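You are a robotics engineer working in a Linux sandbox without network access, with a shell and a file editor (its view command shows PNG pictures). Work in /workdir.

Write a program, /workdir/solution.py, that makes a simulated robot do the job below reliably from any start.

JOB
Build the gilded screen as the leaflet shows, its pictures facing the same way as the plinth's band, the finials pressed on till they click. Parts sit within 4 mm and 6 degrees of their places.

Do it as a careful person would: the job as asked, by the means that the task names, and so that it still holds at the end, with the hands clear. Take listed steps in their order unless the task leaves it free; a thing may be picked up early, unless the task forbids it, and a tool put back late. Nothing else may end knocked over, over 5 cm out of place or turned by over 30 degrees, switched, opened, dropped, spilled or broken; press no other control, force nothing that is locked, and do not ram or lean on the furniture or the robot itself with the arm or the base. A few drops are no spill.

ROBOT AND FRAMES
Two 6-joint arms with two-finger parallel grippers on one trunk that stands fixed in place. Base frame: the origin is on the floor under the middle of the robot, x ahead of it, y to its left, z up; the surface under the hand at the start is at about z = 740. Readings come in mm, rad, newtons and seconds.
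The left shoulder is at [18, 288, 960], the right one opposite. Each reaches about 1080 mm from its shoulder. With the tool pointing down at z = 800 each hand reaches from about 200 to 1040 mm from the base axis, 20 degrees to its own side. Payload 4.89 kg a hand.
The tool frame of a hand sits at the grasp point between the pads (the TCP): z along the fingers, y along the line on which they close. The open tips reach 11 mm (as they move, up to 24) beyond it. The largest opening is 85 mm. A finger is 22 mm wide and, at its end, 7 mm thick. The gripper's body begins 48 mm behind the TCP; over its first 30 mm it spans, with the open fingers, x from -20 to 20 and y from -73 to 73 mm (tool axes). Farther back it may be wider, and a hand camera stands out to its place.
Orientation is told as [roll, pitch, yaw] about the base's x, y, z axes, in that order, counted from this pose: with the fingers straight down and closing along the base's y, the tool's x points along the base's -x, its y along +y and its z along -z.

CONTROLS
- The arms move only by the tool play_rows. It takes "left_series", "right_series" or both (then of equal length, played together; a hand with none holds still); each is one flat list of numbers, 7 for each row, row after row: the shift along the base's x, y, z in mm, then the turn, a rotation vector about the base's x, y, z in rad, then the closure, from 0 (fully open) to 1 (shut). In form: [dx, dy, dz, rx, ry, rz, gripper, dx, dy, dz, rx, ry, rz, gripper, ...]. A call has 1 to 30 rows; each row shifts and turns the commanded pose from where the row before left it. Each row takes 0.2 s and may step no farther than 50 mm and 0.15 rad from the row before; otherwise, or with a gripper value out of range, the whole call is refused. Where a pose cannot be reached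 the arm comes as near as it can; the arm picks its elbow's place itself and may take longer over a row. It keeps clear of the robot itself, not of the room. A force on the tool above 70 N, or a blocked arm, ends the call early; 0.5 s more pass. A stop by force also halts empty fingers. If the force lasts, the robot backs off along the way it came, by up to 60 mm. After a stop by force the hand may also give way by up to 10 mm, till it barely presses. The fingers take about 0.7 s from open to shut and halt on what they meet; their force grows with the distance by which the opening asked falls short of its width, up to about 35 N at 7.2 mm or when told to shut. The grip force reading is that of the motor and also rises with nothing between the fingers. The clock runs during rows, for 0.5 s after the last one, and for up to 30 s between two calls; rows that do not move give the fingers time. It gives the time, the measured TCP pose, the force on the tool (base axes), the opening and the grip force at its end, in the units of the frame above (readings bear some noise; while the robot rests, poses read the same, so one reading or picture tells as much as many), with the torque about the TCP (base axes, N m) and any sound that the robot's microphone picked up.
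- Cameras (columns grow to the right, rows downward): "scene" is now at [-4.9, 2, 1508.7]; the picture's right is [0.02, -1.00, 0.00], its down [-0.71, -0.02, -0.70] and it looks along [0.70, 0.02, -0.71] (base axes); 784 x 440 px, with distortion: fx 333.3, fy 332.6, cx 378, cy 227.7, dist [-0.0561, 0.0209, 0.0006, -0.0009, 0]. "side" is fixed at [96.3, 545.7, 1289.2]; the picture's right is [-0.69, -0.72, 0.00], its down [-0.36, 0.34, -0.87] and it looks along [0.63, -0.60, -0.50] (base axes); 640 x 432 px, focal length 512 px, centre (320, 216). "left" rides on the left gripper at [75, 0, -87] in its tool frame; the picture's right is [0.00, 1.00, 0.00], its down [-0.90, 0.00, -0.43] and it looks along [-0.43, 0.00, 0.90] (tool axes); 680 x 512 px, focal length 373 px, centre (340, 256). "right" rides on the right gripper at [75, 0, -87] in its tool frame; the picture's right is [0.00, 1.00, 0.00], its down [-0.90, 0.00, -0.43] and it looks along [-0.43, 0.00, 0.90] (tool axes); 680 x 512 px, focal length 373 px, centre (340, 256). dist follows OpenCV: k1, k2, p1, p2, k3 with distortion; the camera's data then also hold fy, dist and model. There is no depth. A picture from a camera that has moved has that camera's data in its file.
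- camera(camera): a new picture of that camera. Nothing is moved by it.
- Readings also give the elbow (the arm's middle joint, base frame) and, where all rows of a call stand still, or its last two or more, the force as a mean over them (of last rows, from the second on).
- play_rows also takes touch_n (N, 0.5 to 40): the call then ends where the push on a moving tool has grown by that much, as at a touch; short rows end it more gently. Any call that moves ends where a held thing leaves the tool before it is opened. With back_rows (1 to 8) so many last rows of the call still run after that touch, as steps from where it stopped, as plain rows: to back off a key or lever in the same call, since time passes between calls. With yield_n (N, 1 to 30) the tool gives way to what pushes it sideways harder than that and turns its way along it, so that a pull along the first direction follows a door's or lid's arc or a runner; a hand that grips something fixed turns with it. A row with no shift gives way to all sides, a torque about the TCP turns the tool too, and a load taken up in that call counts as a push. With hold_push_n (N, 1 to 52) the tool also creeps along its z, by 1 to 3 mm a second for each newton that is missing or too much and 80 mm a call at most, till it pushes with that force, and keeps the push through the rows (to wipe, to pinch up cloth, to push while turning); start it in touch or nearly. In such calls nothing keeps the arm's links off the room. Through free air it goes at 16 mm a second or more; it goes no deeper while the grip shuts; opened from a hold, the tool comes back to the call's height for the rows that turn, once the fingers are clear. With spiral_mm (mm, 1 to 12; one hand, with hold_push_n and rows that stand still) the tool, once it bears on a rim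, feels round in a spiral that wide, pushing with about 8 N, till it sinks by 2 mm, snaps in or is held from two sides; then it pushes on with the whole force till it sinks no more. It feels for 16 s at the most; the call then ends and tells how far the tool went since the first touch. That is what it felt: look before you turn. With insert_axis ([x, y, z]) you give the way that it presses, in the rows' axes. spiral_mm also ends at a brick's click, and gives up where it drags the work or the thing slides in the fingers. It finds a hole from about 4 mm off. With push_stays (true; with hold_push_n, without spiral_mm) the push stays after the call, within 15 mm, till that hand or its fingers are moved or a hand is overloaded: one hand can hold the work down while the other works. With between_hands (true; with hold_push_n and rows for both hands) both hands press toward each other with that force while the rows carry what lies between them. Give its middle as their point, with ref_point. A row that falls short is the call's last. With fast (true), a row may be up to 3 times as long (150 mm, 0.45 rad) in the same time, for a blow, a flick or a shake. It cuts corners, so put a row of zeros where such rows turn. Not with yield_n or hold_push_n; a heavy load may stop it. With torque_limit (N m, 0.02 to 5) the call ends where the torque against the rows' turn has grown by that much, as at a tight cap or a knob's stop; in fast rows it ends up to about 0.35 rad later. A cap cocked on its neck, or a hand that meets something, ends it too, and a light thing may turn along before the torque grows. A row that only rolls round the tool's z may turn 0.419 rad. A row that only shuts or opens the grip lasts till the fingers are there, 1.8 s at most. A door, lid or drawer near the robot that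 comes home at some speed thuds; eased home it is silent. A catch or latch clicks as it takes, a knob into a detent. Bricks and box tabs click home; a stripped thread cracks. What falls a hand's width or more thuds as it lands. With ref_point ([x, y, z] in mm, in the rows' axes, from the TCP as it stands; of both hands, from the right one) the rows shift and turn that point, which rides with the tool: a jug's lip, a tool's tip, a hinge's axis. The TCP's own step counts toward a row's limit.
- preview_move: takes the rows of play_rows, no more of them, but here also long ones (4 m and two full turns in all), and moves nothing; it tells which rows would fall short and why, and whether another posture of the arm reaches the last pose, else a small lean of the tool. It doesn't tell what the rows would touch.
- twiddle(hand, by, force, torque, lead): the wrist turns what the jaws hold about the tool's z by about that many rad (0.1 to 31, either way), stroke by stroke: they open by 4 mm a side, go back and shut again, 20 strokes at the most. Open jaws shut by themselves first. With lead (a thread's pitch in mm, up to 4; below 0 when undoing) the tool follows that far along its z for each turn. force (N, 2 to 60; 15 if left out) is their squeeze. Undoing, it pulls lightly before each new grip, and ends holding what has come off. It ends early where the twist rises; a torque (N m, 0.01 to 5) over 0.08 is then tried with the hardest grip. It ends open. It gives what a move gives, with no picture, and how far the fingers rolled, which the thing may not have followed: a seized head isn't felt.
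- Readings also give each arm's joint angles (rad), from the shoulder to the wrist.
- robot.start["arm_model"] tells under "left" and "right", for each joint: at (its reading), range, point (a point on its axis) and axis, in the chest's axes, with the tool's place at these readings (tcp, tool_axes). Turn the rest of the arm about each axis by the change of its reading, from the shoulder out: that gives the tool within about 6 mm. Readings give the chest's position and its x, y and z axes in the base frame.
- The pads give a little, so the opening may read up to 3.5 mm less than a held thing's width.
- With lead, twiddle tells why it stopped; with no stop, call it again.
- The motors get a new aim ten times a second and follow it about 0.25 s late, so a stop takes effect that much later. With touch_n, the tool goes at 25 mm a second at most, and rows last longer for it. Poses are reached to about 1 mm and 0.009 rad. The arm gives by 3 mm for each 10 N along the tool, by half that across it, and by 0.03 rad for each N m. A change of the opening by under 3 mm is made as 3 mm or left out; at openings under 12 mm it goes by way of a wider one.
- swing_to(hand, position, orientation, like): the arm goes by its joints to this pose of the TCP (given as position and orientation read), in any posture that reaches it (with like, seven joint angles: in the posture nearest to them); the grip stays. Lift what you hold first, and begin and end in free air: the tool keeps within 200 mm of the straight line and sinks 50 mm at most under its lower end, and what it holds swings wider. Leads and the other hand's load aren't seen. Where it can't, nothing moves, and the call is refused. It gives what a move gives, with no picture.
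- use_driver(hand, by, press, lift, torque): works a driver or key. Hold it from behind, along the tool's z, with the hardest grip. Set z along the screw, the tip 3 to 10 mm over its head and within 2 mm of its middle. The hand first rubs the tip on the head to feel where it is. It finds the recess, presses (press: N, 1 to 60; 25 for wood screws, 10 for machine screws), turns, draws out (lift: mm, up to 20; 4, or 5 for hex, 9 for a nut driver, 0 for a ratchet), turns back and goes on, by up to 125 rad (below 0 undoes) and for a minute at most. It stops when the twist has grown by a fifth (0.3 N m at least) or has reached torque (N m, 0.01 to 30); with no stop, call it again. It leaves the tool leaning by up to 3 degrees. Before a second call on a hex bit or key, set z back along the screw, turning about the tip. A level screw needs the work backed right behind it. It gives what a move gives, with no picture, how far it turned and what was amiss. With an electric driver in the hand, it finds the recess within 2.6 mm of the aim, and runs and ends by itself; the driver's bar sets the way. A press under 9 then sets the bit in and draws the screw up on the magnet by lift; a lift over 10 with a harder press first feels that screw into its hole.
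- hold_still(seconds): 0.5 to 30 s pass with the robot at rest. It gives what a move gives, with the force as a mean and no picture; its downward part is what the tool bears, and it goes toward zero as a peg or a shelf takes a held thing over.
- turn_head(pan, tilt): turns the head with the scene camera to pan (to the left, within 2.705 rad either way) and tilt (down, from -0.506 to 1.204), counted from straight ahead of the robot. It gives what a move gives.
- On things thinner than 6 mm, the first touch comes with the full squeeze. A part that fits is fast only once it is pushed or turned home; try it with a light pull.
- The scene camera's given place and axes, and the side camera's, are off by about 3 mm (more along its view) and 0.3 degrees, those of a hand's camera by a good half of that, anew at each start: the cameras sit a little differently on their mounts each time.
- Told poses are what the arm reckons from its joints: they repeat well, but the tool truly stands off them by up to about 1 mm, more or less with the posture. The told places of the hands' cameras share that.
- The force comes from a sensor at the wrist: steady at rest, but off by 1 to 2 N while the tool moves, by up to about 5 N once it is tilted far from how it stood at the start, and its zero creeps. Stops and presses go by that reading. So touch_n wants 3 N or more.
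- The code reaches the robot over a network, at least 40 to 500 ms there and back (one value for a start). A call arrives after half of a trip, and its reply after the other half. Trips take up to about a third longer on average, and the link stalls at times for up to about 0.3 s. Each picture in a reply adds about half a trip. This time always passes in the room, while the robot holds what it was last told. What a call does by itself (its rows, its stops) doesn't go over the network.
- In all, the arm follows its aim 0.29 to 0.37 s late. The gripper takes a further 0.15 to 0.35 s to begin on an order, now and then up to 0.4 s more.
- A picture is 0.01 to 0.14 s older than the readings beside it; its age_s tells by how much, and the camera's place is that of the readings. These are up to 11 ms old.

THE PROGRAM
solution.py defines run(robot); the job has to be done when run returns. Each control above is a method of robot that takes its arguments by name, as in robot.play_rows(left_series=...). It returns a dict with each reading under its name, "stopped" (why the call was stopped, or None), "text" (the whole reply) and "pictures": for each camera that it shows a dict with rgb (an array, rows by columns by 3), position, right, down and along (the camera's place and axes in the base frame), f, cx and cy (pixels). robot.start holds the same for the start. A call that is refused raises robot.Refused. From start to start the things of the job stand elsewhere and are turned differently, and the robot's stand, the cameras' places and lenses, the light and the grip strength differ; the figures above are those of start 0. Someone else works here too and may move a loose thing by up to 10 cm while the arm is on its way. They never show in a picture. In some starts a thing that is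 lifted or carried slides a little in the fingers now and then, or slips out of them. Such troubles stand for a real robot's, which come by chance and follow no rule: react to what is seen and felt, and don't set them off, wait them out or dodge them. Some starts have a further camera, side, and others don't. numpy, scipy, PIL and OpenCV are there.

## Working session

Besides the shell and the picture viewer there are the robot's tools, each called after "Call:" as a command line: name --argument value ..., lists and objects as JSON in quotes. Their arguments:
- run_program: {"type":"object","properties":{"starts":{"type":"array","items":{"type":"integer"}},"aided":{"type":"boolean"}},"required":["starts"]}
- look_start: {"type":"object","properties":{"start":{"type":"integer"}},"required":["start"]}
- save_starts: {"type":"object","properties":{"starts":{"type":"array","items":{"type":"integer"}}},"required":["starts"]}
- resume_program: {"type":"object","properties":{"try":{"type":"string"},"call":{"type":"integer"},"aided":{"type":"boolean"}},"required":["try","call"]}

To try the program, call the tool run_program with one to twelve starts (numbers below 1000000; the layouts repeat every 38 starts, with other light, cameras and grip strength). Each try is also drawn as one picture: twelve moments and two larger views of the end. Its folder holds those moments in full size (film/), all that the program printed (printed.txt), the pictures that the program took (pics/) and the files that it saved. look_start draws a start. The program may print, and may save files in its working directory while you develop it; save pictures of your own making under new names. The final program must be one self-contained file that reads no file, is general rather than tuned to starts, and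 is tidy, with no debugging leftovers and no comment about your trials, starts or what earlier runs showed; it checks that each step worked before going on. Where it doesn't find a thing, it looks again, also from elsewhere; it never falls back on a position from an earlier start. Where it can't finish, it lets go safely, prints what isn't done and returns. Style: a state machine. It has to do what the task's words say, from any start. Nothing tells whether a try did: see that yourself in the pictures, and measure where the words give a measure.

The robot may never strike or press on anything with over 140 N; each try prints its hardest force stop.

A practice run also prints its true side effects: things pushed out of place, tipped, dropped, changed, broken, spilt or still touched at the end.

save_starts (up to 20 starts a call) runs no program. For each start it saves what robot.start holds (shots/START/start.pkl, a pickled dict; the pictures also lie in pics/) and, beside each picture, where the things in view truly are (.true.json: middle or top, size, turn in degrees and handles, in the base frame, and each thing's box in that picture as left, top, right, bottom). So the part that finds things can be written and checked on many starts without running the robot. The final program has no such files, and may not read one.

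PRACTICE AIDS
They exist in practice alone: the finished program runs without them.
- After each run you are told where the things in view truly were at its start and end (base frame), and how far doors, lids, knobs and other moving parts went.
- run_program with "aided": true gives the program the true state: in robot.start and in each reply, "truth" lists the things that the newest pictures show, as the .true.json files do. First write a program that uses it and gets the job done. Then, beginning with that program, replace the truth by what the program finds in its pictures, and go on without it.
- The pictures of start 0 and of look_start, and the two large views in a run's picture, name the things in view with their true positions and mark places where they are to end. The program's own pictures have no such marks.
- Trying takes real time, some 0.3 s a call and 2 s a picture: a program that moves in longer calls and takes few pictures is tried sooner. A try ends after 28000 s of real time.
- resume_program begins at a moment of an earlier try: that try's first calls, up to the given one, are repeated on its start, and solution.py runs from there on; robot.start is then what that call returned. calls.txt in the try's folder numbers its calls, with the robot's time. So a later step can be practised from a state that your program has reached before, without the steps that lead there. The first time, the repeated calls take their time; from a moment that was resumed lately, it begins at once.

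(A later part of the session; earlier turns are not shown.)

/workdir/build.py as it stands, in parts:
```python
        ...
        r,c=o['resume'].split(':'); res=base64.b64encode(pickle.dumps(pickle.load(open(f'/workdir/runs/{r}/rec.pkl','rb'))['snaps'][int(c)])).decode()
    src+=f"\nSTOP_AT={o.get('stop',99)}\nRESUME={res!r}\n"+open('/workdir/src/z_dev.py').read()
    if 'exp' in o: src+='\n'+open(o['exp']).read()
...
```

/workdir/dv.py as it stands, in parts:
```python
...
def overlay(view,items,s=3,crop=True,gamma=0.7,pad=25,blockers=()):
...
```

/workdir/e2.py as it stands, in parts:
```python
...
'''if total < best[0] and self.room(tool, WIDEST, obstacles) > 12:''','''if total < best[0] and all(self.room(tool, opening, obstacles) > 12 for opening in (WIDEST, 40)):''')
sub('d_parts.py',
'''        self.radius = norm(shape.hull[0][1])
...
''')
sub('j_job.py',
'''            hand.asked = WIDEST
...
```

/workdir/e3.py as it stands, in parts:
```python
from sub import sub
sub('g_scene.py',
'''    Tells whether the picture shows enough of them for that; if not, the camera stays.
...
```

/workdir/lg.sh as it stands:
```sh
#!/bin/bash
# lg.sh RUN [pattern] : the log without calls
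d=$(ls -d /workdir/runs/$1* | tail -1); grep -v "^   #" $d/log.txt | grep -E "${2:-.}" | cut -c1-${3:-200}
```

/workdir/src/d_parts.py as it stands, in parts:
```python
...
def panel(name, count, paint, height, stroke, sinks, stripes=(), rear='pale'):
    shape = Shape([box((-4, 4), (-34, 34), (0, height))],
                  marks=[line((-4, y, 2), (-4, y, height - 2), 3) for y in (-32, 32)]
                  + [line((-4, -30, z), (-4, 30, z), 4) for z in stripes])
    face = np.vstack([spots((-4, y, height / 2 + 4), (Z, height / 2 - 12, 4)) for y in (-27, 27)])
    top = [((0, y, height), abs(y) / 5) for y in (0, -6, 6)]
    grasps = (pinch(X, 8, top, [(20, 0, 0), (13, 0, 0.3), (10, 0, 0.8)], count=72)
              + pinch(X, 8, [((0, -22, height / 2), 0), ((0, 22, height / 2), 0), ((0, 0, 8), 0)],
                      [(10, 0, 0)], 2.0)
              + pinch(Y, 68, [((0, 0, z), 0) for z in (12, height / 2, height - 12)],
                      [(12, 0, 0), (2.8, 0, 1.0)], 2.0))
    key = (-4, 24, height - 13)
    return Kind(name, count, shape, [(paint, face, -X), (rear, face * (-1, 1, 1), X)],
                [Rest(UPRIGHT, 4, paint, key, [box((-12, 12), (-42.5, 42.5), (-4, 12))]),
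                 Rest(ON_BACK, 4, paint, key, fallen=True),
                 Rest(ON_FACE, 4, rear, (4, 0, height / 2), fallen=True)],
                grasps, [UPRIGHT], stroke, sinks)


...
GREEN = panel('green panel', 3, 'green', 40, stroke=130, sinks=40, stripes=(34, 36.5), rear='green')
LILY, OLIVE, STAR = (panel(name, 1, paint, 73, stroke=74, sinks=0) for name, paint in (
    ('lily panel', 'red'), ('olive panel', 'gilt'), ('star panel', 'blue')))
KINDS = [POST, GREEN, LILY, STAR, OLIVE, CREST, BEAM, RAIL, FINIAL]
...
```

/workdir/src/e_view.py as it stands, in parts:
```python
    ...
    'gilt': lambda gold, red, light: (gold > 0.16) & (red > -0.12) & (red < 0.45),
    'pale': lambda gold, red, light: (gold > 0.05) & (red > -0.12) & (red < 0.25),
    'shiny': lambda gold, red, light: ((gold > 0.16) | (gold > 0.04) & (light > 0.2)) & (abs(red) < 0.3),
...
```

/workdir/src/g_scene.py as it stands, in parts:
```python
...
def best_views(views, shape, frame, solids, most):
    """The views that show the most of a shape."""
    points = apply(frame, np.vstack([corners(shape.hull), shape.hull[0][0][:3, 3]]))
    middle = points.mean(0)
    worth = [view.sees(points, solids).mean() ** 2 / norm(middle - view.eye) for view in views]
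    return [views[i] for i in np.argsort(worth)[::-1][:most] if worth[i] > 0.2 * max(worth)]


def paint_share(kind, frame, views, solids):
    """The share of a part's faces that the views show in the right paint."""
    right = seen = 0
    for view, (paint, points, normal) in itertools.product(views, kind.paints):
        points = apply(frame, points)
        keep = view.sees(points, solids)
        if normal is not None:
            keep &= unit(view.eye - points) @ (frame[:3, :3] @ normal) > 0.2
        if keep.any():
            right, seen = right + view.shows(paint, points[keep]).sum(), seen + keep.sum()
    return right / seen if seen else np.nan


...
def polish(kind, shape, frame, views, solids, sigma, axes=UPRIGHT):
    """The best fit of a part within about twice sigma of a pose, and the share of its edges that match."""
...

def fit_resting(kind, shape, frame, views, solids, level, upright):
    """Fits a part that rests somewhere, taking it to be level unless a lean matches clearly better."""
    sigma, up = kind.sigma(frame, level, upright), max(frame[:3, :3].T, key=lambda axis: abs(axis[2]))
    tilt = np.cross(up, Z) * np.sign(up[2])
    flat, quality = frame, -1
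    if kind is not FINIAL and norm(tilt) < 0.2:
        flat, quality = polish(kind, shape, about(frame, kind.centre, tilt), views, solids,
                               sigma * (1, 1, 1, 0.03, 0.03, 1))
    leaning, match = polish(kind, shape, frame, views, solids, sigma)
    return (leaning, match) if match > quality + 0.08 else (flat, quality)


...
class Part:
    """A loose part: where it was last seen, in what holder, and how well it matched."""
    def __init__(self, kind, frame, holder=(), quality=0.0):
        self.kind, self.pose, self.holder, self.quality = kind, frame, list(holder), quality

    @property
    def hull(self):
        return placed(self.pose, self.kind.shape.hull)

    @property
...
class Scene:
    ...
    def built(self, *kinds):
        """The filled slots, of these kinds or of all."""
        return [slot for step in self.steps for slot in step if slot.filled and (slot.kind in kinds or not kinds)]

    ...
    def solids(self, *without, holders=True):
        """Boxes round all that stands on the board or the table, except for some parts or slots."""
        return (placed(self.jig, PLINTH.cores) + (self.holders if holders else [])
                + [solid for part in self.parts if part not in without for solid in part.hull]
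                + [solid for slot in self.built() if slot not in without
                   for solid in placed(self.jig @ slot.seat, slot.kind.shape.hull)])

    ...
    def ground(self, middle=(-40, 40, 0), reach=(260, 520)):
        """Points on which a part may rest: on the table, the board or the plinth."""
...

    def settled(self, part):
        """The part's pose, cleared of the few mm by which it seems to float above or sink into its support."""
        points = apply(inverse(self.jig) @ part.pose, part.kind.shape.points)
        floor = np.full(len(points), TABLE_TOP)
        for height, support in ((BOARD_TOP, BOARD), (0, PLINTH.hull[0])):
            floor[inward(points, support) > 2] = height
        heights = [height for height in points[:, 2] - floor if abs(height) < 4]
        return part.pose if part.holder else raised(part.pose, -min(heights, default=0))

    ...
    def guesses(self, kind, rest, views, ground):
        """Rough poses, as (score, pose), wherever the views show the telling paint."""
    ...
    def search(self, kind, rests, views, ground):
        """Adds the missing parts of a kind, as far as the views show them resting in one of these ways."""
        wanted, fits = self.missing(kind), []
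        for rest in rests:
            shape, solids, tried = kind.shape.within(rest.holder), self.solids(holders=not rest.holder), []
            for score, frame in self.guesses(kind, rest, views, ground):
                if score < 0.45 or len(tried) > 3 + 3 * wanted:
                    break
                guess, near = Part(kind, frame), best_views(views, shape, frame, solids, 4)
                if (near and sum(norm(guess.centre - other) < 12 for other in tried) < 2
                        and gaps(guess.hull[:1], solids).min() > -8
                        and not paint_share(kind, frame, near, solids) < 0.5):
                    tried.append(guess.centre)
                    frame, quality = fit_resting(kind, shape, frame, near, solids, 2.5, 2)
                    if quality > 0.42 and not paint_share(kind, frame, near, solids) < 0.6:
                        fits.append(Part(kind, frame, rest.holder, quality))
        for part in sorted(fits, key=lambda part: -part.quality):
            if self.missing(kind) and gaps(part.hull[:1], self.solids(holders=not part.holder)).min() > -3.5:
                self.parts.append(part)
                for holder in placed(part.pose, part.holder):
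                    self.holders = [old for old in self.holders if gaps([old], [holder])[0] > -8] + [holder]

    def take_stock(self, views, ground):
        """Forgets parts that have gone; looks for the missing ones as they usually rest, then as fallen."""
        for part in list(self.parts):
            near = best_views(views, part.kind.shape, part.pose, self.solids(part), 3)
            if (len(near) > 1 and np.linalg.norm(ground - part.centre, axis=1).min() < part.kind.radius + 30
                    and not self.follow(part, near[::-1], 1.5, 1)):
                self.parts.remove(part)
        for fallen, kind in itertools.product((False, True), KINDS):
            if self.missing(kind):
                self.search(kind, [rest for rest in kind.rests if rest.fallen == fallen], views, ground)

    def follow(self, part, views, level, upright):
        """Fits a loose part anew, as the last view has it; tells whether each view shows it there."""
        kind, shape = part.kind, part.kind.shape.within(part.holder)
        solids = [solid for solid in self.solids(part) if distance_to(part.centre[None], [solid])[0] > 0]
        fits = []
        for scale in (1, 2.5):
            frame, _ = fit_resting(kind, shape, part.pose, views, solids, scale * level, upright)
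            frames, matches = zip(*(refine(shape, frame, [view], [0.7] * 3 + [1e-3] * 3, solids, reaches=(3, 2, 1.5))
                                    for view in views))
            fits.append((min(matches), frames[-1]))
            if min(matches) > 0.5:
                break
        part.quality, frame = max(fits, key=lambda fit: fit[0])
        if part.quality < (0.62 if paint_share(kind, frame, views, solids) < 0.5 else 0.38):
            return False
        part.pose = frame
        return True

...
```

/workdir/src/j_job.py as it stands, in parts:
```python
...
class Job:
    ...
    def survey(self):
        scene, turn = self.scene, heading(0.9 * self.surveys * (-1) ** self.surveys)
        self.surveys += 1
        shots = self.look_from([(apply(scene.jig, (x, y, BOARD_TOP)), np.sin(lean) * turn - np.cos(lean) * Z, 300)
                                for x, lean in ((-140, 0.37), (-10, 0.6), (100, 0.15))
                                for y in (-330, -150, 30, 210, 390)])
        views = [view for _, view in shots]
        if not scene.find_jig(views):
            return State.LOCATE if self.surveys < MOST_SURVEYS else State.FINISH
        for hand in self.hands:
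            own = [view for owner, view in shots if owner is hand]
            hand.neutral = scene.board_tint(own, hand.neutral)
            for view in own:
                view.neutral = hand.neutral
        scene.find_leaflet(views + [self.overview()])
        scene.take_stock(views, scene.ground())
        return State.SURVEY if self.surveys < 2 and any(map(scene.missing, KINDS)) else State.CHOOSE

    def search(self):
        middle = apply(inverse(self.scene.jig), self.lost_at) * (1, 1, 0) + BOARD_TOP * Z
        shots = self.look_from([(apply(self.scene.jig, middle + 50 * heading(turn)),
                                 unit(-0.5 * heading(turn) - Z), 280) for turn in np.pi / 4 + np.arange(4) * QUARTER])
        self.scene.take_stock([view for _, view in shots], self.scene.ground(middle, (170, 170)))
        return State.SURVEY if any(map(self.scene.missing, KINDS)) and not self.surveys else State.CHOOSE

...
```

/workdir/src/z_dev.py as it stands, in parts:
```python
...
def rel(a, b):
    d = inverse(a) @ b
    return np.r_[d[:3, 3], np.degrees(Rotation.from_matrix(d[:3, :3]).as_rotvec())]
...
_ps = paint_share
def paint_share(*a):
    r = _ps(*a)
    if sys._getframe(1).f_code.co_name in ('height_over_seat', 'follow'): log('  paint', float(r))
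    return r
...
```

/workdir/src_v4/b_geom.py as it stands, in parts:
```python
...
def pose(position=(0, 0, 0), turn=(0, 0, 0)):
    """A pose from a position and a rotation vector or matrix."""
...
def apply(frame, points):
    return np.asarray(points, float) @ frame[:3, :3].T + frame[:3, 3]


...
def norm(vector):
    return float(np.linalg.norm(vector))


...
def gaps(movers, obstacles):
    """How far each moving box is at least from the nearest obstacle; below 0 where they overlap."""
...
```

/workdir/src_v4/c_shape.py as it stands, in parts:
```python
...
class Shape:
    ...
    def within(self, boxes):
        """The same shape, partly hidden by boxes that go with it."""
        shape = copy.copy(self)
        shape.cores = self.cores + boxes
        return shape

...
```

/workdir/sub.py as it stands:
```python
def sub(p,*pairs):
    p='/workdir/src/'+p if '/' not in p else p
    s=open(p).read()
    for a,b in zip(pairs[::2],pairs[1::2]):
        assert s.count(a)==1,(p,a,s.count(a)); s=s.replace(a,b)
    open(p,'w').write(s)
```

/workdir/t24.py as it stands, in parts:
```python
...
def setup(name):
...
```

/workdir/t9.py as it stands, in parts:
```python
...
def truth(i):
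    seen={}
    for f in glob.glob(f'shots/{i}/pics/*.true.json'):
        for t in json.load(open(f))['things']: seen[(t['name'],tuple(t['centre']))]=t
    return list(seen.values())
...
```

```bash
cd /workdir; for s in 58 21 22 26; do echo "== $s"; ./lg.sh 018_start$s "search .*panel|follow .*(star|olive|lily)|plan .*(star|olive|lily)|PRINT" 170 | head -22; done
```

```text
== 58
  search green panel False [([-16.0, -345.0, -6.0], 0.72), ([39.0, -345.0, -6.0], 0.71), ([-16.0, -245.0, -6.0], 0.7)] 2s
  search lily panel False [([98.0, -345.0, 10.0], 0.67)] 1s
  search star panel False [([39.0, -245.0, 10.0], 0.69)] 1s
  search olive panel False [([-30.0, -339.0, 5.0], 0.55)] 3s
  follow lily panel True q 0.47 [-8.7 0.8 1.9 0.8 6.8 0.7]
  follow star panel True q 0.69 [-0.1 -0.1 0.5 -0.0 -0.0 -0.4]
  follow olive panel False q 0.19 [-0.0 0.0 0.0 0.0 0.0 0.0]
  search olive panel False [] 2s
  search olive panel True [([132.0, -390.0, -45.0], 0.52)] 6s
  plan lily panel 82.0 cost 1.22 sink 0 from [94.0 -345.4 11.6] [('right', 8, 30, [0.0, -1.1, 77.0], [0.0, 0.26, -0.97])]
  follow lily panel True q 0.68 [0.8 -0.3 -1.2 -0.0 0.0 0.4]
  follow lily panel True q 0.68 [-0.2 -0.2 0.6 0.0 0.0 -0.9]
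  plan star panel -82.0 cost 1.22 sink 0 from [38.9 -245.1 11.3] [('right', 8, 30, [0.0, 1.1, 77.0], [0.0, -0.26, -0.97])]
  follow star panel False q 0.49 [0.0 0.0 -0.0 0.0 -0.0 0.0]
  PRINT Looking for the star panel again.
  follow olive panel False q 0.18 [0.0 0.0 0.0 0.0 -0.0 -0.0]
  search star panel False [] 0s
  search olive panel False [([39.0, -245.0, 11.0], 0.74)] 1s
  search star panel True [] 2s
  follow olive panel True q 0.6 [-0.3 -0.1 -0.1 -0.0 -0.0 0.3]
  search star panel False [] 1s
  search star panel True [] 5s
== 21
  search green panel False [([-14.0, -345.0, -6.0], 0.79), ([-15.0, -245.0, -6.0], 0.78), ([41.0, -345.0, -6.0], 0.77)] 2s
  search lily panel False [] 1s
  search star panel False [([41.0, -245.0, 10.0], 0.69)] 1s
  search olive panel False [([64.0, 278.0, 11.0], 0.46)] 3s
  search lily panel True [([147.0, -387.0, -36.0], 0.44)] 7s
  PRINT While trying to bring the part over its slot: the green panel slipped out of the right hand.
  PRINT Looking for the green panel again.
  search green panel False [([-15.0, -343.0, -6.0], 0.79), ([-15.0, -243.0, -6.0], 0.78)] 0s
  search green panel True [([-15.0, -343.0, -6.0], 0.79), ([-15.0, -243.0, -6.0], 0.78), ([92.0, -22.0, -24.0], 0.57)] 1s
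  plan lily panel 82.0 cost 6.04 sink 0 from [146.6 -389.0 -35.6] [('right', 68, 85.0, [14.0, 0.0, 36.5], [-1.0, 0.0, -0.0]), ('left', 8, 26, [0.0, 1.1, 77.0], [0.0, -0.2
  follow lily panel False q 0.37 [0.0 0.0 0.0 -0.0 -0.0 0.0]
  PRINT Looking for the lily panel again.
  follow star panel True q 0.64 [-0.1 -0.1 0.5 -0.0 -0.0 -0.0]
  search lily panel False [([95.0, -346.0, 11.0], 0.76)] 0s
  plan lily panel 82.0 cost 1.26 sink 0 from [95.3 -346.4 10.6] [('right', 8, 30, [0.0, -1.1, 77.0], [0.0, 0.26, -0.97])]
  follow lily panel True q 0.69 [0.5 -0.7 -0.5 0.0 -0.0 -0.1]
  follow lily panel True q 0.68 [-0.0 -0.1 0.6 0.0 0.0 -0.3]
  plan star panel -82.0 cost 1.22 sink 0 from [40.1 -244.9 10.9] [('right', 8, 30, [0.0, 1.1, 77.0], [0.0, -0.26, -0.97])]
  follow star panel True q 0.64 [0.0 -0.1 -0.2 -0.0 -0.0 -0.4]
  follow star panel True q 0.64 [0.1 0.4 -0.1 -0.0 0.0 0.3]
  PRINT Looking for the star panel again.
  search star panel False [] 0s
== 22
  search green panel False [([-15.0, -245.0, -6.0], 0.74), ([-15.0, -345.0, -6.0], 0.72), ([40.0, -345.0, -6.0], 0.72)] 2s
  search lily panel False [([95.0, -345.0, 11.0], 0.51)] 2s
  search star panel False [([40.0, -245.0, 10.0], 0.7)] 1s
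  search olive panel False [] 4s
  search olive panel True [] 7s
  follow lily panel True q 0.5 [0.0 0.2 0.4 0.0 0.0 -0.3]
  follow star panel True q 0.66 [-0.1 -0.2 0.6 0.0 0.0 -0.1]
  search olive panel False [] 3s
  search olive panel True [([132.0, -390.0, -46.0], 0.49)] 6s
  plan lily panel 82.0 cost 1.22 sink 0 from [93.1 -346.6 10.9] [('right', 8, 30, [0.0, -1.1, 77.0], [0.0, 0.26, -0.97])]
  follow lily panel True q 0.66 [1.2 0.1 -0.4 0.0 -0.0 -0.3]
  follow lily panel True q 0.66 [-0.8 -0.2 0.4 0.0 0.0 -0.2]
  plan star panel -82.0 cost 1.22 sink 0 from [39.4 -244.8 10.9] [('right', 8, 30, [0.0, 1.1, 77.0], [0.0, -0.26, -0.97])]
  follow star panel True q 0.68 [-2.6 0.6 3.3 0.0 -0.0 -0.2]
  follow star panel True q 0.64 [2.7 0.5 -2.9 -0.0 -0.0 -0.0]
  PRINT Looking for the star panel again.
  search star panel False [] 0s
  search star panel True [] 2s
  follow olive panel True q 0.39 [-0.4 0.0 0.3 -0.0 0.0 0.0]
  search star panel False [] 1s
  search star panel True [] 7s
  follow olive panel True q 0.39 [0.8 -0.5 -0.6 0.0 -0.0 -0.0]
== 26
  search green panel False [([-15.0, -345.0, -6.0], 0.69), ([-15.0, -245.0, -6.0], 0.69), ([40.0, -345.0, -6.0], 0.67)] 2s
  search lily panel False [([97.0, -346.0, 11.0], 0.5)] 1s
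  search star panel False [([40.0, -245.0, 11.0], 0.7)] 1s
  search olive panel False [] 3s
  search olive panel True [([124.0, -386.0, -31.0], 0.47)] 7s
  follow lily panel True q 0.46 [-5.0 0.6 0.1 0.0 4.8 -1.6]
  follow star panel True q 0.66 [0.1 -0.2 0.3 0.0 -0.0 -0.3]
  PRINT While trying to take the part and lift it: the fingers met something beside the rail.
  PRINT Looking for the rail again.
  follow lily panel True q 0.42 [0.0 0.1 0.0 0.0 -0.0 0.9]
  follow star panel True q 0.61 [-0.1 0.4 -0.3 0.0 -0.0 0.5]
  follow olive panel True q 0.51 [-5.1 1.1 -3.3 -0.3 -0.0 0.0]
  follow lily panel True q 0.45 [-0.0 -0.0 -0.2 -0.0 0.0 -0.9]
  follow star panel True q 0.66 [-0.1 -0.4 -0.0 0.0 0.0 -0.6]
  plan lily panel 82.0 cost 1.23 sink 0 from [95.3 -344.4 10.8] [('right', 8, 30, [0.0, -1.1, 77.0], [0.0, 0.26, -0.97])]
  follow lily panel True q 0.71 [7.0 -1.7 0.3 -1.3 -6.7 -2.9]
  follow lily panel True q 0.63 [-7.3 0.5 0.8 1.2 6.7 2.6]
  plan olive panel 0.0 cost 6.68 sink 0 from [119.8 -388.0 -36.0] [('right', 68, 85.0, [14.0, 0.0, 61.0], [-1.0, 0.0, -0.0]), ('left', 8, 26, [0.0, 1.1, 77.0], [0.0, -0.2
  follow olive panel False q 0.32 [0.0 0.0 -0.0 0.0 0.0 -0.0]
  PRINT Looking for the olive panel again.
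  follow star panel False q 0.49 [-0.0 -0.0 0.0 -0.0 -0.0 -0.0]
  search star panel False [] 0s
```

```bash
cd /workdir && for s in 23 24; do echo "== $s"; ./lg.sh 018_start$s "search rail|follow rail|plan rail|PRINT|SURVEY" 190 | head -40; done
```

```text
== 23
SURVEY call 6 t 8.7 real 11
  search rail False [([149.0, 392.0, -26.0], 0.65), ([-12.0, 252.0, -22.0], 0.56), ([125.0, 280.0, -14.0], 0.51)] 10s
SURVEY call 39 t 59.2 real 241
  follow rail True q 0.55 [-1.8 3.6 -0.2 -0.2 6.0 -0.3]
  follow rail True q 0.52 [-1.5 -1.6 -1.6 -5.7 6.4 -0.8]
  follow rail False q 0.23 [0.0 -0.0 -0.0 -0.0 -0.0 0.0]
  search rail False [([145.0, 392.0, -25.0], 0.55), ([-11.0, 252.0, -23.0], 0.52)] 4s
  search rail  [([145.0, 392.0, -25.0], 0.55), ([-11.0, 252.0, -23.0], 0.52)] 0s
  plan rail -82.0 cost 4.27 sink 16 from [-12.0 251.5 -23.3] [('right', 18, 40, [0.0, 0.0, 29.6], [0.0, 0.0, -1.0])]
  follow rail True q 0.59 [1.4 0.1 -2.1 -0.0 0.1 0.3]
  follow rail True q 0.54 [-0.7 2.8 3.5 0.0 -0.0 -0.0]
  plan rail 0.0 cost 6.11 sink 22 from [143.2 393.8 -24.7] [('left', 18, 40, [0.0, -10.5, 32.2], [0.0, -0.26, -0.97])]
  follow rail True q 0.69 [0.8 -2.7 -0.6 -1.8 1.3 -0.6]
  follow rail False q 0.13 [0.0 -0.0 0.0 0.0 0.0 0.0]
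  PRINT Looking for the rail again.
  search rail False [([144.0, 392.0, -21.0], 0.5)] 3s
  search rail  [([144.0, 392.0, -21.0], 0.5)] 0s
SURVEY call 320 t 711.7 real 998
  follow rail True q 0.61 [0.5 -0.6 -0.5 0.1 1.8 0.1]
  search rail False [([142.0, 393.0, -23.0], 0.61)] 6s
  search rail  [([142.0, 393.0, -23.0], 0.61)] 0s
SURVEY call 356 t 778.8 real 1089
  follow rail True q 0.67 [-0.0 -1.4 -1.9 0.1 1.5 -0.1]
  search rail False [([143.0, 393.0, -25.0], 0.67)] 5s
  search rail  [([143.0, 393.0, -25.0], 0.67)] 0s
  plan rail 0.0 cost 8.35 sink 22 from [142.7 393.4 -25.3] [('left', 18, 40, [0.0, -10.5, 32.2], [0.0, -0.26, -0.97])]
  follow rail True q 0.66 [2.6 -1.3 -5.2 -1.3 -1.3 -1.8]
  follow rail False q 0.14 [0.0 -0.0 -0.0 -0.0 0.0 0.0]
  PRINT Looking for the rail again.
  search rail False [([141.0, 393.0, -22.0], 0.5)] 3s
  search rail  [([141.0, 393.0, -22.0], 0.5)] 0s
  plan rail 0.0 cost 10.56 sink 22 from [141.3 392.7 -22.2] [('left', 18, 40, [0.0, -10.5, 32.2], [0.0, -0.26, -0.97])]
  follow rail True q 0.65 [1.5 -1.4 -6.7 -1.1 1.4 -0.9]
  follow rail True q 0.52 [-4.2 3.4 2.7 1.1 3.2 0.9]
SURVEY call 439 t 977.3 real 1288
  search rail False [] 5s
  search rail  [] 0s
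SURVEY call 478 t 1048.3 real 1380
  search rail False [] 5s
  search rail  [] 0s
== 24
SURVEY call 6 t 8.8 real 11
  search rail False [([-8.0, 215.0, -21.0], 0.6), ([33.0, 423.0, -34.0], 0.59), ([-76.0, 245.0, -22.0], 0.56)] 11s
SURVEY call 39 t 60.7 real 256
  follow rail True q 0.7 [-0.8 1.8 -2.6 -0.0 0.0 0.4]
  follow rail True q 0.56 [0.2 -1.0 -0.6 -0.0 0.0 0.1]
  follow rail True q 0.44 [-0.2 1.4 -1.3 -2.9 4.2 -0.7]
  plan rail -82.0 cost 3.1 sink 16 from [-7.1 216.1 -23.9] [('right', 18, 40, [0.0, 0.0, 29.6], [0.0, 0.0, -1.0])]
  follow rail True q 0.57 [-1.9 -1.1 3.0 0.0 0.0 0.2]
  follow rail True q 0.64 [1.5 -0.3 -0.9 -0.1 3.0 -0.3]
  plan rail 0.0 cost 3.1 sink 16 from [-76.5 246.5 -22.7] [('left', 18, 40, [0.0, 0.0, 29.6], [0.0, 0.0, -1.0])]
  follow rail True q 0.66 [0.0 -0.1 -0.1 -0.4 3.2 -0.9]
  follow rail True q 0.56 [0.0 0.2 0.7 0.4 -3.0 0.4]
SURVEY call 341 t 725.2 real 1025
  follow rail True q 0.54 [0.0 1.0 1.1 -0.0 -0.0 -0.3]
SURVEY call 380 t 795.2 real 1113
  follow rail True q 0.57 [-0.4 -0.3 -0.6 0.0 0.0 0.3]
SURVEY call 417 t 868.7 real 1192
  follow rail True q 0.59 [-0.2 2.6 -4.4 0.0 -0.0 0.1]
  plan rail 82.0 cost 5.89 sink 0 from [35.4 423.6 -38.8] [('left', 68, 77, [-0.2, 0.0, 22.9], [-0.26, 0.0, -0.97])]
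  follow rail True q 0.58 [0.3 1.2 1.8 0.0 -0.0 -0.3]
  follow rail True q 0.54 [0.9 -2.9 2.5 0.0 0.0 -0.4]
SURVEY call 458 t 984.3 real 1339
  follow rail True q 0.56 [0.0 0.1 -0.4 -0.0 -0.0 0.6]
  PRINT Not done: rail, star panel, olive panel, lily panel, beam, finial, finial, finial, finial, crest.
```

```bash
cd /workdir && cat t24.py; cat sim.py; ls runs | tr '\n' ' '
```

```text
from rp import *
from t9 import truth
import cProfile,pstats
NM={'grooved post':'post','short green panel':'green panel','gilded rail':'rail','top beam':'beam','sun crest':'crest','acorn finial':'finial'}
MID={'post':70,'crest':20,'finial':17.5}
def setup(name):
    r=Run(name); s=int(r.dir.split('start')[1])%38; j=r.job(1); st=r.R['start']; first=min(r.R['snaps'])
    snap=r.R['snaps'][first]; V=[]; S=[]
    for n in r.files:
        if 2<n<=first:
            side=list(r.rep[n-1][1]['pictures'])[0]; v=r.view(n)
            if side=='scene': S=[v]; continue
            i=int(side=='right'); v.camera=v.told@snap['hands'][i][0]; v.neutral=snap['hands'][i][1]; V.append(v)
    sc=Scene(refine(PLINTH,snap['jig'],V,[3,3,3,1e-4,1e-4,.02])[0]); sc.leaflet=snap['leaflet']
    return r,s,sc,V
def survey(name):
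    r,s,sc,V=setup(name); g=sc.ground(); T=truth(s); out=f'{s} n{len(V)}:'
    for k in KINDS:
        t=time.time(); sc.search(k,[x for x in k.rests if not x.fallen],V,g); ch=[p for p in sc.parts if p.kind is k]; tr=np.array([t['centre'] for t in T if NM.get(t['name'],t['name'])==k.name]+[[0,0,0]])
        d=[np.linalg.norm(tr-apply(p.pose,(0,0,MID.get(k.name,k.centre[2]))),axis=1).min() for p in ch]
        out+=f" {k.name[:2]}{'' if len(ch)==k.count else '!%d'%len(ch)} q{100*min([p.quality for p in ch]+[1]):.0f} d{(min if k is FINIAL else max)(d or [0]):.1f} {time.time()-t:.0f}s|"
    pickle.dump((sc.jig,sc.leaflet,sc.holders,[(p.kind.name,p.pose) for p in sc.parts]),open(f'v/found{s}.pkl','wb'))
    import resource
    return out+f' {resource.getrusage(0).ru_maxrss//1024}MB'
if __name__=='__main__':
    if sys.argv[1]=='prof':
        cProfile.run('print(survey(sys.argv[2]))','v/prof'); pstats.Stats('v/prof').sort_stats('tottime').print_stats(12)
    else:
        from multiprocessing import Pool
        cv2.setNumThreads(1)
        for o in Pool(2).imap(survey,sys.argv[1:]): print(o)
"""kinematic dry run of the state machine with perfect perception: sim.py MODE seeds..."""
from dv import *
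import dv as DV, traceback
from t9 import truth
K={k.name:k for k in KINDS}
NM={'grooved post':'post','short green panel':'green panel','gilded rail':'rail','top beam':'beam','sun crest':'crest','acorn finial':'finial'}
class Rob:
    Refused=ZeroDivisionError
    def __init__(s,st): s.start=st; s.r={k:v for k,v in st.items() if k!='pictures'}; s.job=None; s.worst=(99,''); s.n=0; s.state=''
    def play_rows(s,**k):
        side='left' if 'left_series' in k else 'right'; h=s.job.hands[side=='right']; t=h.tool; s.n+=1
        ob=s.job.scene.obstacles(*([s.job.plan.part] if s.job.plan and s.state in('GRASP','HAND_OVER') else []),*([s.job.plan.slot] if s.job.plan and s.state in ('RELEASE','PRESS') else []))
        for row in np.reshape(k[side+'_series'],(-1,7)):
            assert norm(row[:3])<=50 and norm(row[3:6])<=.15,row
            t=pose(t[:3,3]+row[:3],pose(turn=row[3:6])[:3,:3]@t[:3,:3]); w=WIDEST*(1-row[6])
            if w<1 and s.job.plan and s.state!='PRESS': w=[l.grasp.width for l in s.job.plan.legs if l.hand is h][0]
            g=min(gaps(h.boxes(t,w),ob+h.other.boxes(h.other.tool,h.other.opening)).min(),h.arm.spare(t)+12)
            if g<s.worst[0]: s.worst=(round(g,1),s.state,s.job.plan.part.kind.name if s.job.plan else '')
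        s.r.update({side+'_position':t[:3,3],side+'_orientation':Rotation.from_matrix(t[:3,:3]*(-1,1,-1)).as_euler('xyz'),side+'_width':w,'stopped':None})
        return s.r
def lay(sc,kind,xy,yaw,rest=None):
    rest=rest or [r for r in kind.rests if not r.holder][0]
    f=pose((*xy,0),yaw*Z)@rest.frame; f=shifted(f,(xy[0],xy[1],0)-apply(f,kind.centre)); p=apply(f,kind.shape.points); on=inward(p,BOARD)>0
    if inward(apply(f,kind.centre),BOARD)<=0 and inward(p,BOARD).max()>-0.5: return None
    f=raised(f,(BOARD_TOP if on.any() else TABLE_TOP)-p[:,2].min()); part=Part(kind,sc.jig@f)
    return part if gaps(part.hull[:1],sc.solids()+sc.leaflet+placed(sc.jig,CLUTTER)).min()>0 else None
def world(seed,mode):
    s=seed%38; rng=np.random.default_rng(seed); T=truth(s)
    c=np.mean([t['centre'] for t in T if t['name']=='grooved post'],0)
    known={}
    for f in glob.glob('v/found*.pkl'):
        known[int(f[7:-4])]=pickle.load(open(f,'rb'))
    crest=[t for t in T if t['name']=='sun crest'][0]['centre']
    sc=Scene(pose((crest[0]+75,crest[1]+345,782)))
    sc.leaflet=placed(sc.jig@inverse(known[0][0]),known[0][1])
    if s in known: sc.jig,sc.leaflet=known[s][:2]
    for t in T:
        k=K[NM.get(t['name'],t['name'])]; rest=k.rests[0]
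        if rest.holder:
            z=sc.jig[2,3]+BOARD_TOP+rest.key_height+rest.frame[2,3]
            p=Part(k,pose((*t['centre'][:2],z)),rest.holder); sc.parts.append(p); sc.holders+=placed(p.pose,p.holder)
    loose=[(K[n],p) for n,p in known[s][3] if not K[n].rests[0].holder] if s in known else []
    for k,p in loose: sc.parts.append(Part(k,p))
    for t in T:
        k=K[NM.get(t['name'],t['name'])]
        if not k.rests[0].holder and sc.missing(k):
            xy=np.array(t['centre'][:2])-sc.jig[:2,3]
            for i in range(300):
                p=lay(sc,k,xy+rng.normal(size=2)*i*.3,np.radians(t['yaw']+(90 if k is not FINIAL else 0)))
                if p: sc.parts.append(p); break
    while sc.missing(FINIAL):
        p=lay(sc,FINIAL,rng.uniform((-210,-150),(100,440)),rng.uniform(0,7))
        if p: sc.parts.append(p)
    if mode!='plain':
        for old in list(sc.parts):
            if (mode=='moved' and not old.holder) or (mode=='fallen' and rng.random()<0.3):
                sc.parts.remove(old); xy=apply(inverse(sc.jig),old.centre)[:2]
                while True:
                    rests=[r for r in old.kind.rests if not r.holder]
                    p=lay(sc,old.kind,xy+heading(rng.uniform(0,7))[:2]*rng.uniform(20,100 if mode=='moved' else 200),rng.uniform(0,7),rests[rng.integers(len(rests))] if mode=='fallen' else None)
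                    if p and p.centre[0]>380: sc.parts.append(p); break
    return sc
Hand.look=lambda s:None
Scene.follow=lambda *a:True
Scene.measure=lambda s,v,slot,f,*a:(f,s.jig@slot.seat,.8)
DV.best_polish=lambda k,f,*a:(f,.8); DV.paint_share=lambda *a:1; Link.clicked=lambda s:True
def _ins(j): j.hand.feel(j.tool_at(j.plan.sink),5); return State.RELEASE
Job.insert=_ins
def _survey(j): j.surveys+=1; return State.CHOOSE
Job.survey=_survey; Job.search=lambda j:State.CHOOSE
def _sd(j):
    h,p=j.hand,j.plan.part; t=resting_pose(h,j.scene); h.travel(raised(t,20),j.scene.obstacles()); h.feel(t,4); f=h.tool@h.grip; h.let_go()
    c=apply(inverse(j.scene.jig)@f,p.kind.centre); up=f[2,:3]
    rest=min((r for r in p.kind.rests if not r.holder),key=lambda r:norm(r.frame[2,:3]-up))
    j.scene.parts.append(lay(j.scene,p.kind,c[:2],0.3,rest) or Part(p.kind,f)); j.troubles+=1; j.plan=None; return State.CHOOSE
Job.set_down=_sd
def go(arg):
    mode,seed=arg; t0=time.time(); sc=world(seed,mode); rob=Rob(pickle.load(open(f'shots/{seed%38}/start.pkl','rb'))); j=rob.job=Job(rob); j.scene=sc; out=[]
    DV.print=lambda *a:None
    st=State.CHOOSE
    for h in j.hands: h.move(h.home)
    rob.worst=(99,)
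    def at(p): return str(apply(inverse(sc.jig),p.centre).round().astype(int))
    while st is not State.DONE:
        rob.state=st.name; t=time.time(); was=st
        try: st=getattr(j,st.name.lower())()
        except Trouble as e:
            out.append(f'{st.name[:4]}:{j.plan.part.kind.name[:4]+at(j.plan.part) if j.plan else ""}:{str(e)[:14]}'); j.troubles+=1
            if st is State.FINISH: break
            pickle.dump((sc.jig,),open('v/x.pkl','wb'))
            st=State.RECOVER if j.troubles<MOST_TROUBLES+4 else State.FINISH
        except Exception: out.append(traceback.format_exc()); break
        if was is State.CHOOSE:
            p=j.plan
            if p and (len(p.legs)>1 or p.twin is None or p.cost>8): out.append(f"{p.part.kind.name[:4]}{at(p.part)}{'>'.join(l.hand.side[0] for l in p.legs)}{'-aside' if p.twin is None else ''} c{p.cost:.0f}")
            if not p and sc.next_slots():
                slot=sc.next_slots()[0]; part=[p for p in sc.parts if p.kind is slot.kind][0]; out.append(f'NONE {slot.kind.name}{at(part)}')
                sc.parts.remove(part); slot.filled=True; j.troubles=0; st=State.CHOOSE
        if time.time()-t>25: out.append(f'slow {was.name} {time.time()-t:.0f}')
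    return f'{seed} {sc.jig[:2,3].round()} n{rob.n} {time.time()-t0:.0f}s worst{rob.worst} '+' | '.join(out[:14])
if __name__=='__main__':
    from multiprocessing import Pool
    for o in Pool(int(os.environ.get("NP",2))).imap(go,[(sys.argv[1],int(a)) for a in sys.argv[2:]]): sys.stdout.write(o.replace('np.float64','')+'\n'); sys.stdout.flush()
003_start13 004_start0 005_start0 006_start1 006_start10 006_start13 006_start2 006_start20 006_start25 006_start3 006_start37 006_start4 006_start5 006_start6 006_start7 007_start0 008_start0 009_start0 010_start0 011_start0 012_start0 013_start0 014_start0 016_start1 016_start10 016_start2 016_start5 016_start6 016_start7 016_start8 016_start9 017_start11 017_start12 017_start14 017_start15 017_start16 017_start17 017_start18 017_start19 018_start21 018_start22 018_start23 018_start24 018_start26 018_start27 018_start58 018_start63 
```

```bash
cd /workdir && cat > e4.py <<'E'
from sub import sub
sub('d_parts.py',
"[(paint, face, -X), (rear, face * (-1, 1, 1), X)],","[(paint, face, -X)] + [(paint, face * (-1, 1, 1), X)] * (rear == paint),")
sub('e_view.py',"(red > -0.12) & (red < 0.25),","(red > -0.12) & (red < 0.16),")
sub('g_scene.py',
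'''def fit_resting(kind, shape, frame, views, solids, level, upright):
    """Fits a part that rests somewhere, taking it to be level unless a lean matches clearly better."""
    sigma, up''','''def fit_resting(part, views, solids, level, upright):
    """Fits a part that rests somewhere; outside of a holder it may lean, if that matches clearly better."""
    kind, shape, frame = part.kind, part.shape, part.pose
    sigma, up''',
'''    leaning, match = polish(kind, shape, frame, views, solids, sigma)
''','''    if part.holder:
        return flat, quality
    leaning, match = polish(kind, shape, frame, views, solids, sigma)
''',
'''        self.kind, self.pose, self.holder, self.quality = kind, frame, list(holder), quality
''','''        self.kind, self.pose, self.holder, self.quality = kind, frame, list(holder), quality

    @property
    def shape(self):
        return self.kind.shape.within(self.holder)
''',
'''        kind, shape = part.kind, part.kind.shape.within(part.holder)
''','''        kind, shape = part.kind, part.shape
''',
"fit_resting(kind, shape, part.pose, views, solids, scale * level, upright)","fit_resting(part, views, solids, scale * level, upright)",
'''            shape, solids, tried = kind.shape.within(rest.holder), self.solids(holders=not rest.holder), []
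''','''            solids, tried = self.solids(holders=not rest.holder), []
''',
'''                guess, near = Part(kind, frame), best_views(views, shape, frame, solids, 4)
                if (near and sum(norm(guess.centre - other) < 12 for other in tried) < 2
                        and gaps(guess.hull[:1], solids).min() > -8
                        and not paint_share(kind, frame, near, solids) < 0.5):
                    tried.append(guess.centre)
                    frame, quality = fit_resting(kind, shape, frame, near, solids, 2.5, 2)
                    if quality > 0.42 and not paint_share(kind, frame, near, solids) < 0.6:
                        fits.append(Part(kind, frame, rest.holder, quality))
''','''                part, near = Part(kind, frame, rest.holder), best_views(views, kind.shape, frame, solids, 4)
                if (near and sum(norm(part.centre - other) < 12 for other in tried) < 2
                        and gaps(part.hull[:1], solids).min() > -8
                        and paint_share(kind, frame, near, solids, unseen=rest.fallen) >= 0.5):
                    tried.append(part.centre)
                    part.pose, part.quality = fit_resting(part, near, solids, 2.5, 2)
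                    if (part.quality > (0.48 if rest.fallen else 0.42) and self.heights(part).min() > -5
                            and paint_share(kind, part.pose, near, solids, unseen=rest.fallen) >= 0.6):
                        fits.append(part)
''',
'''def paint_share(kind, frame, views, solids):
    """The share of a part's faces that the views show in the right paint."""''','''def paint_share(kind, frame, views, solids, unseen=1):
    """The share of a part's painted faces that the views show in the right paint, if they show any."""''',
"return right / seen if seen else np.nan","return right / seen if seen else unseen",
'''    def settled(self, part):
        """The part's pose, cleared of the few mm by which it seems to float above or sink into its support."""
        points''','''    def heights(self, part):
        """How high the points of a part lie over the table, the board or the plinth."""
        points''',
'''        heights = [height for height in points[:, 2] - floor if abs(height) < 4]
        return part.pose''','''        return points[:, 2] - floor

    def settled(self, part):
        """The part's pose, cleared of the few mm by which it seems to float above or sink into its support."""
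        heights = [height for height in self.heights(part) if abs(height) < 4]
        return part.pose''',
'''    def take_stock(self, views, ground):
        """Forgets parts that have gone; looks for the missing ones as they usually rest, then as fallen."""''',
'''    def take_stock(self, views, ground, thorough=True):
        """Forgets parts that have gone; looks for the missing ones as they usually rest, if thorough also as fallen."""''',
"itertools.product((False, True), KINDS)","itertools.product((False, True)[:1 + thorough], KINDS)",
)
sub('j_job.py',"scene.take_stock(views, scene.ground())","scene.take_stock(views, scene.ground(), thorough=self.surveys > 1 or bool(scene.built()))")
sub('z_dev.py',"def paint_share(*a):\n    r = _ps(*a)","def paint_share(*a, **k):\n    r = _ps(*a, **k)")
E
python e4.py && sed -i 's/            if side==.scene.: S=\[v\]; continue/            if side=="scene": break/' t24.py && python build.py dev stop=0 && time OMP_NUM_THREADS=1 python t24.py 018_start21 018_start22 018_start23 018_start24 018_start26 018_start27 018_start58 018_start63 017_start18 017_start14
```

```text
21 n1: po!0 q100 d0.0 0s| gr!1 q71 d0.6 0s| li q53 d0.6 0s| st q70 d0.5 0s| ol q73 d1.3 0s| cr q63 d7.8 0s| be!0 q100 d0.0 1s| ra!0 q100 d0.0 0s| fi!1 q46 d763.7 0s| 117MB
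22 n1: po!0 q100 d0.0 0s| gr q67 d3.8 0s| li q54 d5.5 0s| st q59 d6.6 0s| ol q61 d1.1 0s| cr q69 d5.6 0s| be q78 d1.5 1s| ra!0 q100 d0.0 0s| fi!0 q100 d0.0 0s| 114MB
23 n1: po!0 q100 d0.0 1s| gr q48 d4.6 0s| li q47 d3.6 0s| st q56 d22.3 0s| ol q63 d1.4 0s| cr q70 d7.6 1s| be q69 d2.3 1s| ra!0 q100 d0.0 1s| fi!0 q100 d0.0 0s| 123MB
24 n1: po!0 q100 d0.0 0s| gr q66 d2.4 0s| li q48 d6.7 0s| st q54 d1.0 0s| ol q65 d0.7 0s| cr q48 d7.9 0s| be q71 d2.1 1s| ra!0 q100 d0.0 1s| fi!0 q100 d0.0 0s| 120MB
26 n1: po!0 q100 d0.0 0s| gr q52 d2.2 0s| li q47 d2.5 0s| st q45 d0.4 0s| ol q63 d1.2 1s| cr q74 d9.3 1s| be q74 d1.4 1s| ra!0 q100 d0.0 1s| fi!0 q100 d0.0 0s| 120MB
27 n1: po!0 q100 d0.0 1s| gr q66 d2.5 0s| li q52 d3.1 0s| st!0 q100 d0.0 0s| ol q63 d1.4 0s| cr q54 d5.4 0s| be!0 q100 d0.0 1s| ra!0 q100 d0.0 0s| fi!1 q43 d503.8 0s| 128MB
20 n1: po!0 q100 d0.0 0s| gr q56 d4.0 0s| li q53 d2.0 0s| st q55 d7.3 0s| ol q62 d0.9 0s| cr q64 d7.3 1s| be q73 d1.8 2s| ra!0 q100 d0.0 1s| fi!0 q100 d0.0 0s| 129MB
25 n1: po!0 q100 d0.0 0s| gr q53 d5.6 0s| li q45 d4.2 0s| st q49 d5.1 0s| ol q50 d1.4 0s| cr q47 d3.7 0s| be q60 d3.5 1s| ra!0 q100 d0.0 0s| fi!0 q100 d0.0 0s| 122MB
18 n1: po!0 q100 d0.0 0s| gr!0 q100 d0.0 0s| li q54 d0.9 0s| st q58 d2.8 0s| ol!0 q100 d0.0 0s| cr!0 q100 d0.0 0s| be!0 q100 d0.0 0s| ra!0 q100 d0.0 0s| fi!2 q45 d536.6 0s| 128MB
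14 n1: po!0 q100 d0.0 0s| gr!0 q100 d0.0 0s| li q62 d1.6 0s| st q69 d1.3 0s| ol!0 q100 d0.0 0s| cr q46 d1.2 0s| be!0 q100 d0.0 1s| ra!0 q100 d0.0 1s| fi!2 q55 d626.0 0s| 129MB
real	0m19.954s
user	0m36.000s
sys	0m0.363s
```

```bash
cd /workdir && python - <<'E'
s=open('t24.py').read()
s=s.replace('''            if side=="scene": break
''','''            if side=="scene":
                if len(V)>5: break
                V=[]; continue
''')
open('t24.py','w').write(s)
E
time OMP_NUM_THREADS=1 python t24.py 018_start21 018_start22 018_start23 018_start24 018_start26 018_start27 018_start58 018_start63 017_start18 017_start14
```

```text
21 n15: po q62 d1.6 5s| gr q77 d0.6 1s| li!0 q100 d0.0 0s| st q68 d1.4 1s| ol q71 d1.0 2s| cr q73 d1.7 2s| be q70 d0.7 6s| ra q58 d2.6 8s| fi q57 d1.6 4s| 279MB
22 n15: po q63 d2.4 6s| gr q71 d1.0 2s| li q51 d0.8 1s| st q58 d1.0 1s| ol q66 d0.8 2s| cr q71 d0.9 3s| be q65 d1.3 6s| ra q56 d1.9 12s| fi q56 d1.9 4s| 288MB
23 n15: po q59 d3.3 4s| gr q61 d1.2 1s| li q44 d1.7 1s| st q48 d1.5 1s| ol q61 d1.2 2s| cr q62 d2.1 2s| be q61 d1.1 6s| ra q57 d3.7 8s| fi q58 d1.7 4s| 308MB
24 n15: po q53 d5.5 5s| gr q67 d2.0 2s| li q49 d2.4 1s| st q56 d2.2 1s| ol q63 d2.2 3s| cr q67 d1.7 3s| be q69 d1.8 6s| ra q56 d1.9 9s| fi q48 d2.5 4s| 301MB
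26 n15: po!3 q48 d1.2 5s| gr q67 d1.0 1s| li q48 d2.1 1s| st q55 d1.1 1s| ol q66 d1.5 2s| cr q66 d0.5 3s| be q74 d0.9 6s| ra q64 d1.7 10s| fi!3 q71 d1.5 4s| 308MB
27 n15: po q61 d1.3 5s| gr q69 d1.2 1s| li q61 d1.7 0s| st q64 d1.4 1s| ol q67 d1.6 2s| cr q67 d0.8 2s| be q82 d1.1 6s| ra!2 q75 d1.2 8s| fi!1 q82 d239.9 4s| 304MB
20 n15: po q53 d2.7 5s| gr q70 d1.7 1s| li!0 q100 d0.0 0s| st q62 d2.3 1s| ol q65 d2.3 2s| cr q67 d1.7 2s| be q60 d1.9 6s| ra q54 d1.6 7s| fi!3 q75 d2.1 2s| 308MB
25 n15: po q51 d1.6 5s| gr q57 d4.9 1s| li!0 q100 d0.0 0s| st q52 d4.4 1s| ol q58 d4.8 2s| cr q60 d4.8 2s| be q61 d1.1 6s| ra!2 q67 d0.5 9s| fi q57 d0.6 5s| 304MB
18 n15: po q50 d2.4 5s| gr q64 d2.7 1s| li!0 q100 d0.0 0s| st q54 d2.8 1s| ol q62 d2.5 2s| cr q65 d3.1 2s| be q47 d3.5 6s| ra q59 d2.8 9s| fi q50 d3.1 4s| 308MB
14 n15: po!3 q47 d3.0 4s| gr q64 d7.4 1s| li q55 d1.7 1s| st q59 d1.2 1s| ol q72 d1.5 2s| cr q73 d2.0 2s| be q75 d1.0 5s| ra q64 d2.3 7s| fi!2 q49 d100.2 3s| 304MB
real	2m46.552s
user	5m17.520s
sys	0m1.352s
```

```bash
cd /workdir && cat > t55.py <<'E'
from t24 import *
ims=[]
for name in sys.argv[1:]:
    r,s,sc,V=setup(name); g=sc.ground()
    for k in (GREEN,STAR,OLIVE): sc.search(k,k.rests[:1],V,g)
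    t=[t for t in truth(s) if t['name']=='lily panel'][0]
    p=Part(LILY,pose(np.array(t['centre'])-(0,0,36.5)),LILY.rests[0].holder); sol=sc.solids(holders=False)
    near=best_views(V,LILY.shape,p.pose,sol,4); f,q=fit_resting(p,near,sol,2.5,2); print(name,len(near),q,rel(p.pose,f).round(1),paint_share(LILY,f,near,sol))
    print([(round(float(a),2),apply(b,LILY.centre).round().tolist(),b[:2,0].round(1).tolist()) for a,b in sc.guesses(LILY,LILY.rests[0],V,g)[:5]])
    for v in (near+near+near+near)[:4]:
        im=overlay(v,[(p.shape,f)],s=3,pad=30,blockers=sol); k=min(400/im.shape[0],350/im.shape[1]); im=cv2.resize(im,None,fx=k,fy=k); ims.append(np.pad(im,((0,400-im.shape[0]),(0,350-im.shape[1]),(0,0))))
cv2.imwrite('v/o.png',np.vstack([np.hstack(ims[i:i+4]) for i in range(0,len(ims),4)]))
E
OMP_NUM_THREADS=1 python t55.py 018_start21 018_start58
```

```text
018_start21 2 0.620683556989547 [-0.2 -0.4  1.1 -0.  -0.  -0. ] 1.0
[(0.89, [757.0, -290.0, 793.0], [-1.0, -0.0]), (0.88, [757.0, -290.0, 793.0], [-1.0, -0.1]), (0.86, [760.0, -293.0, 793.0], [-1.0, -0.0]), (0.84, [760.0, -290.0, 793.0], [-1.0, -0.1]), (0.84, [757.0, -293.0, 793.0], [-1.0, -0.1])]
018_start58 2 0.5528532934080527 [ 0.7  2.3  1.   0.  -0.   0.2] 1.0
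[(0.87, [760.0, -337.0, 793.0], [-1.0, -0.0]), (0.87, [757.0, -338.0, 793.0], [-1.0, -0.1]), (0.84, [763.0, -340.0, 793.0], [-1.0, -0.0]), (0.84, [760.0, -338.0, 793.0], [-1.0, -0.1]), (0.69, [709.0, -335.0, 793.0], [-1.0, -0.1])]
```

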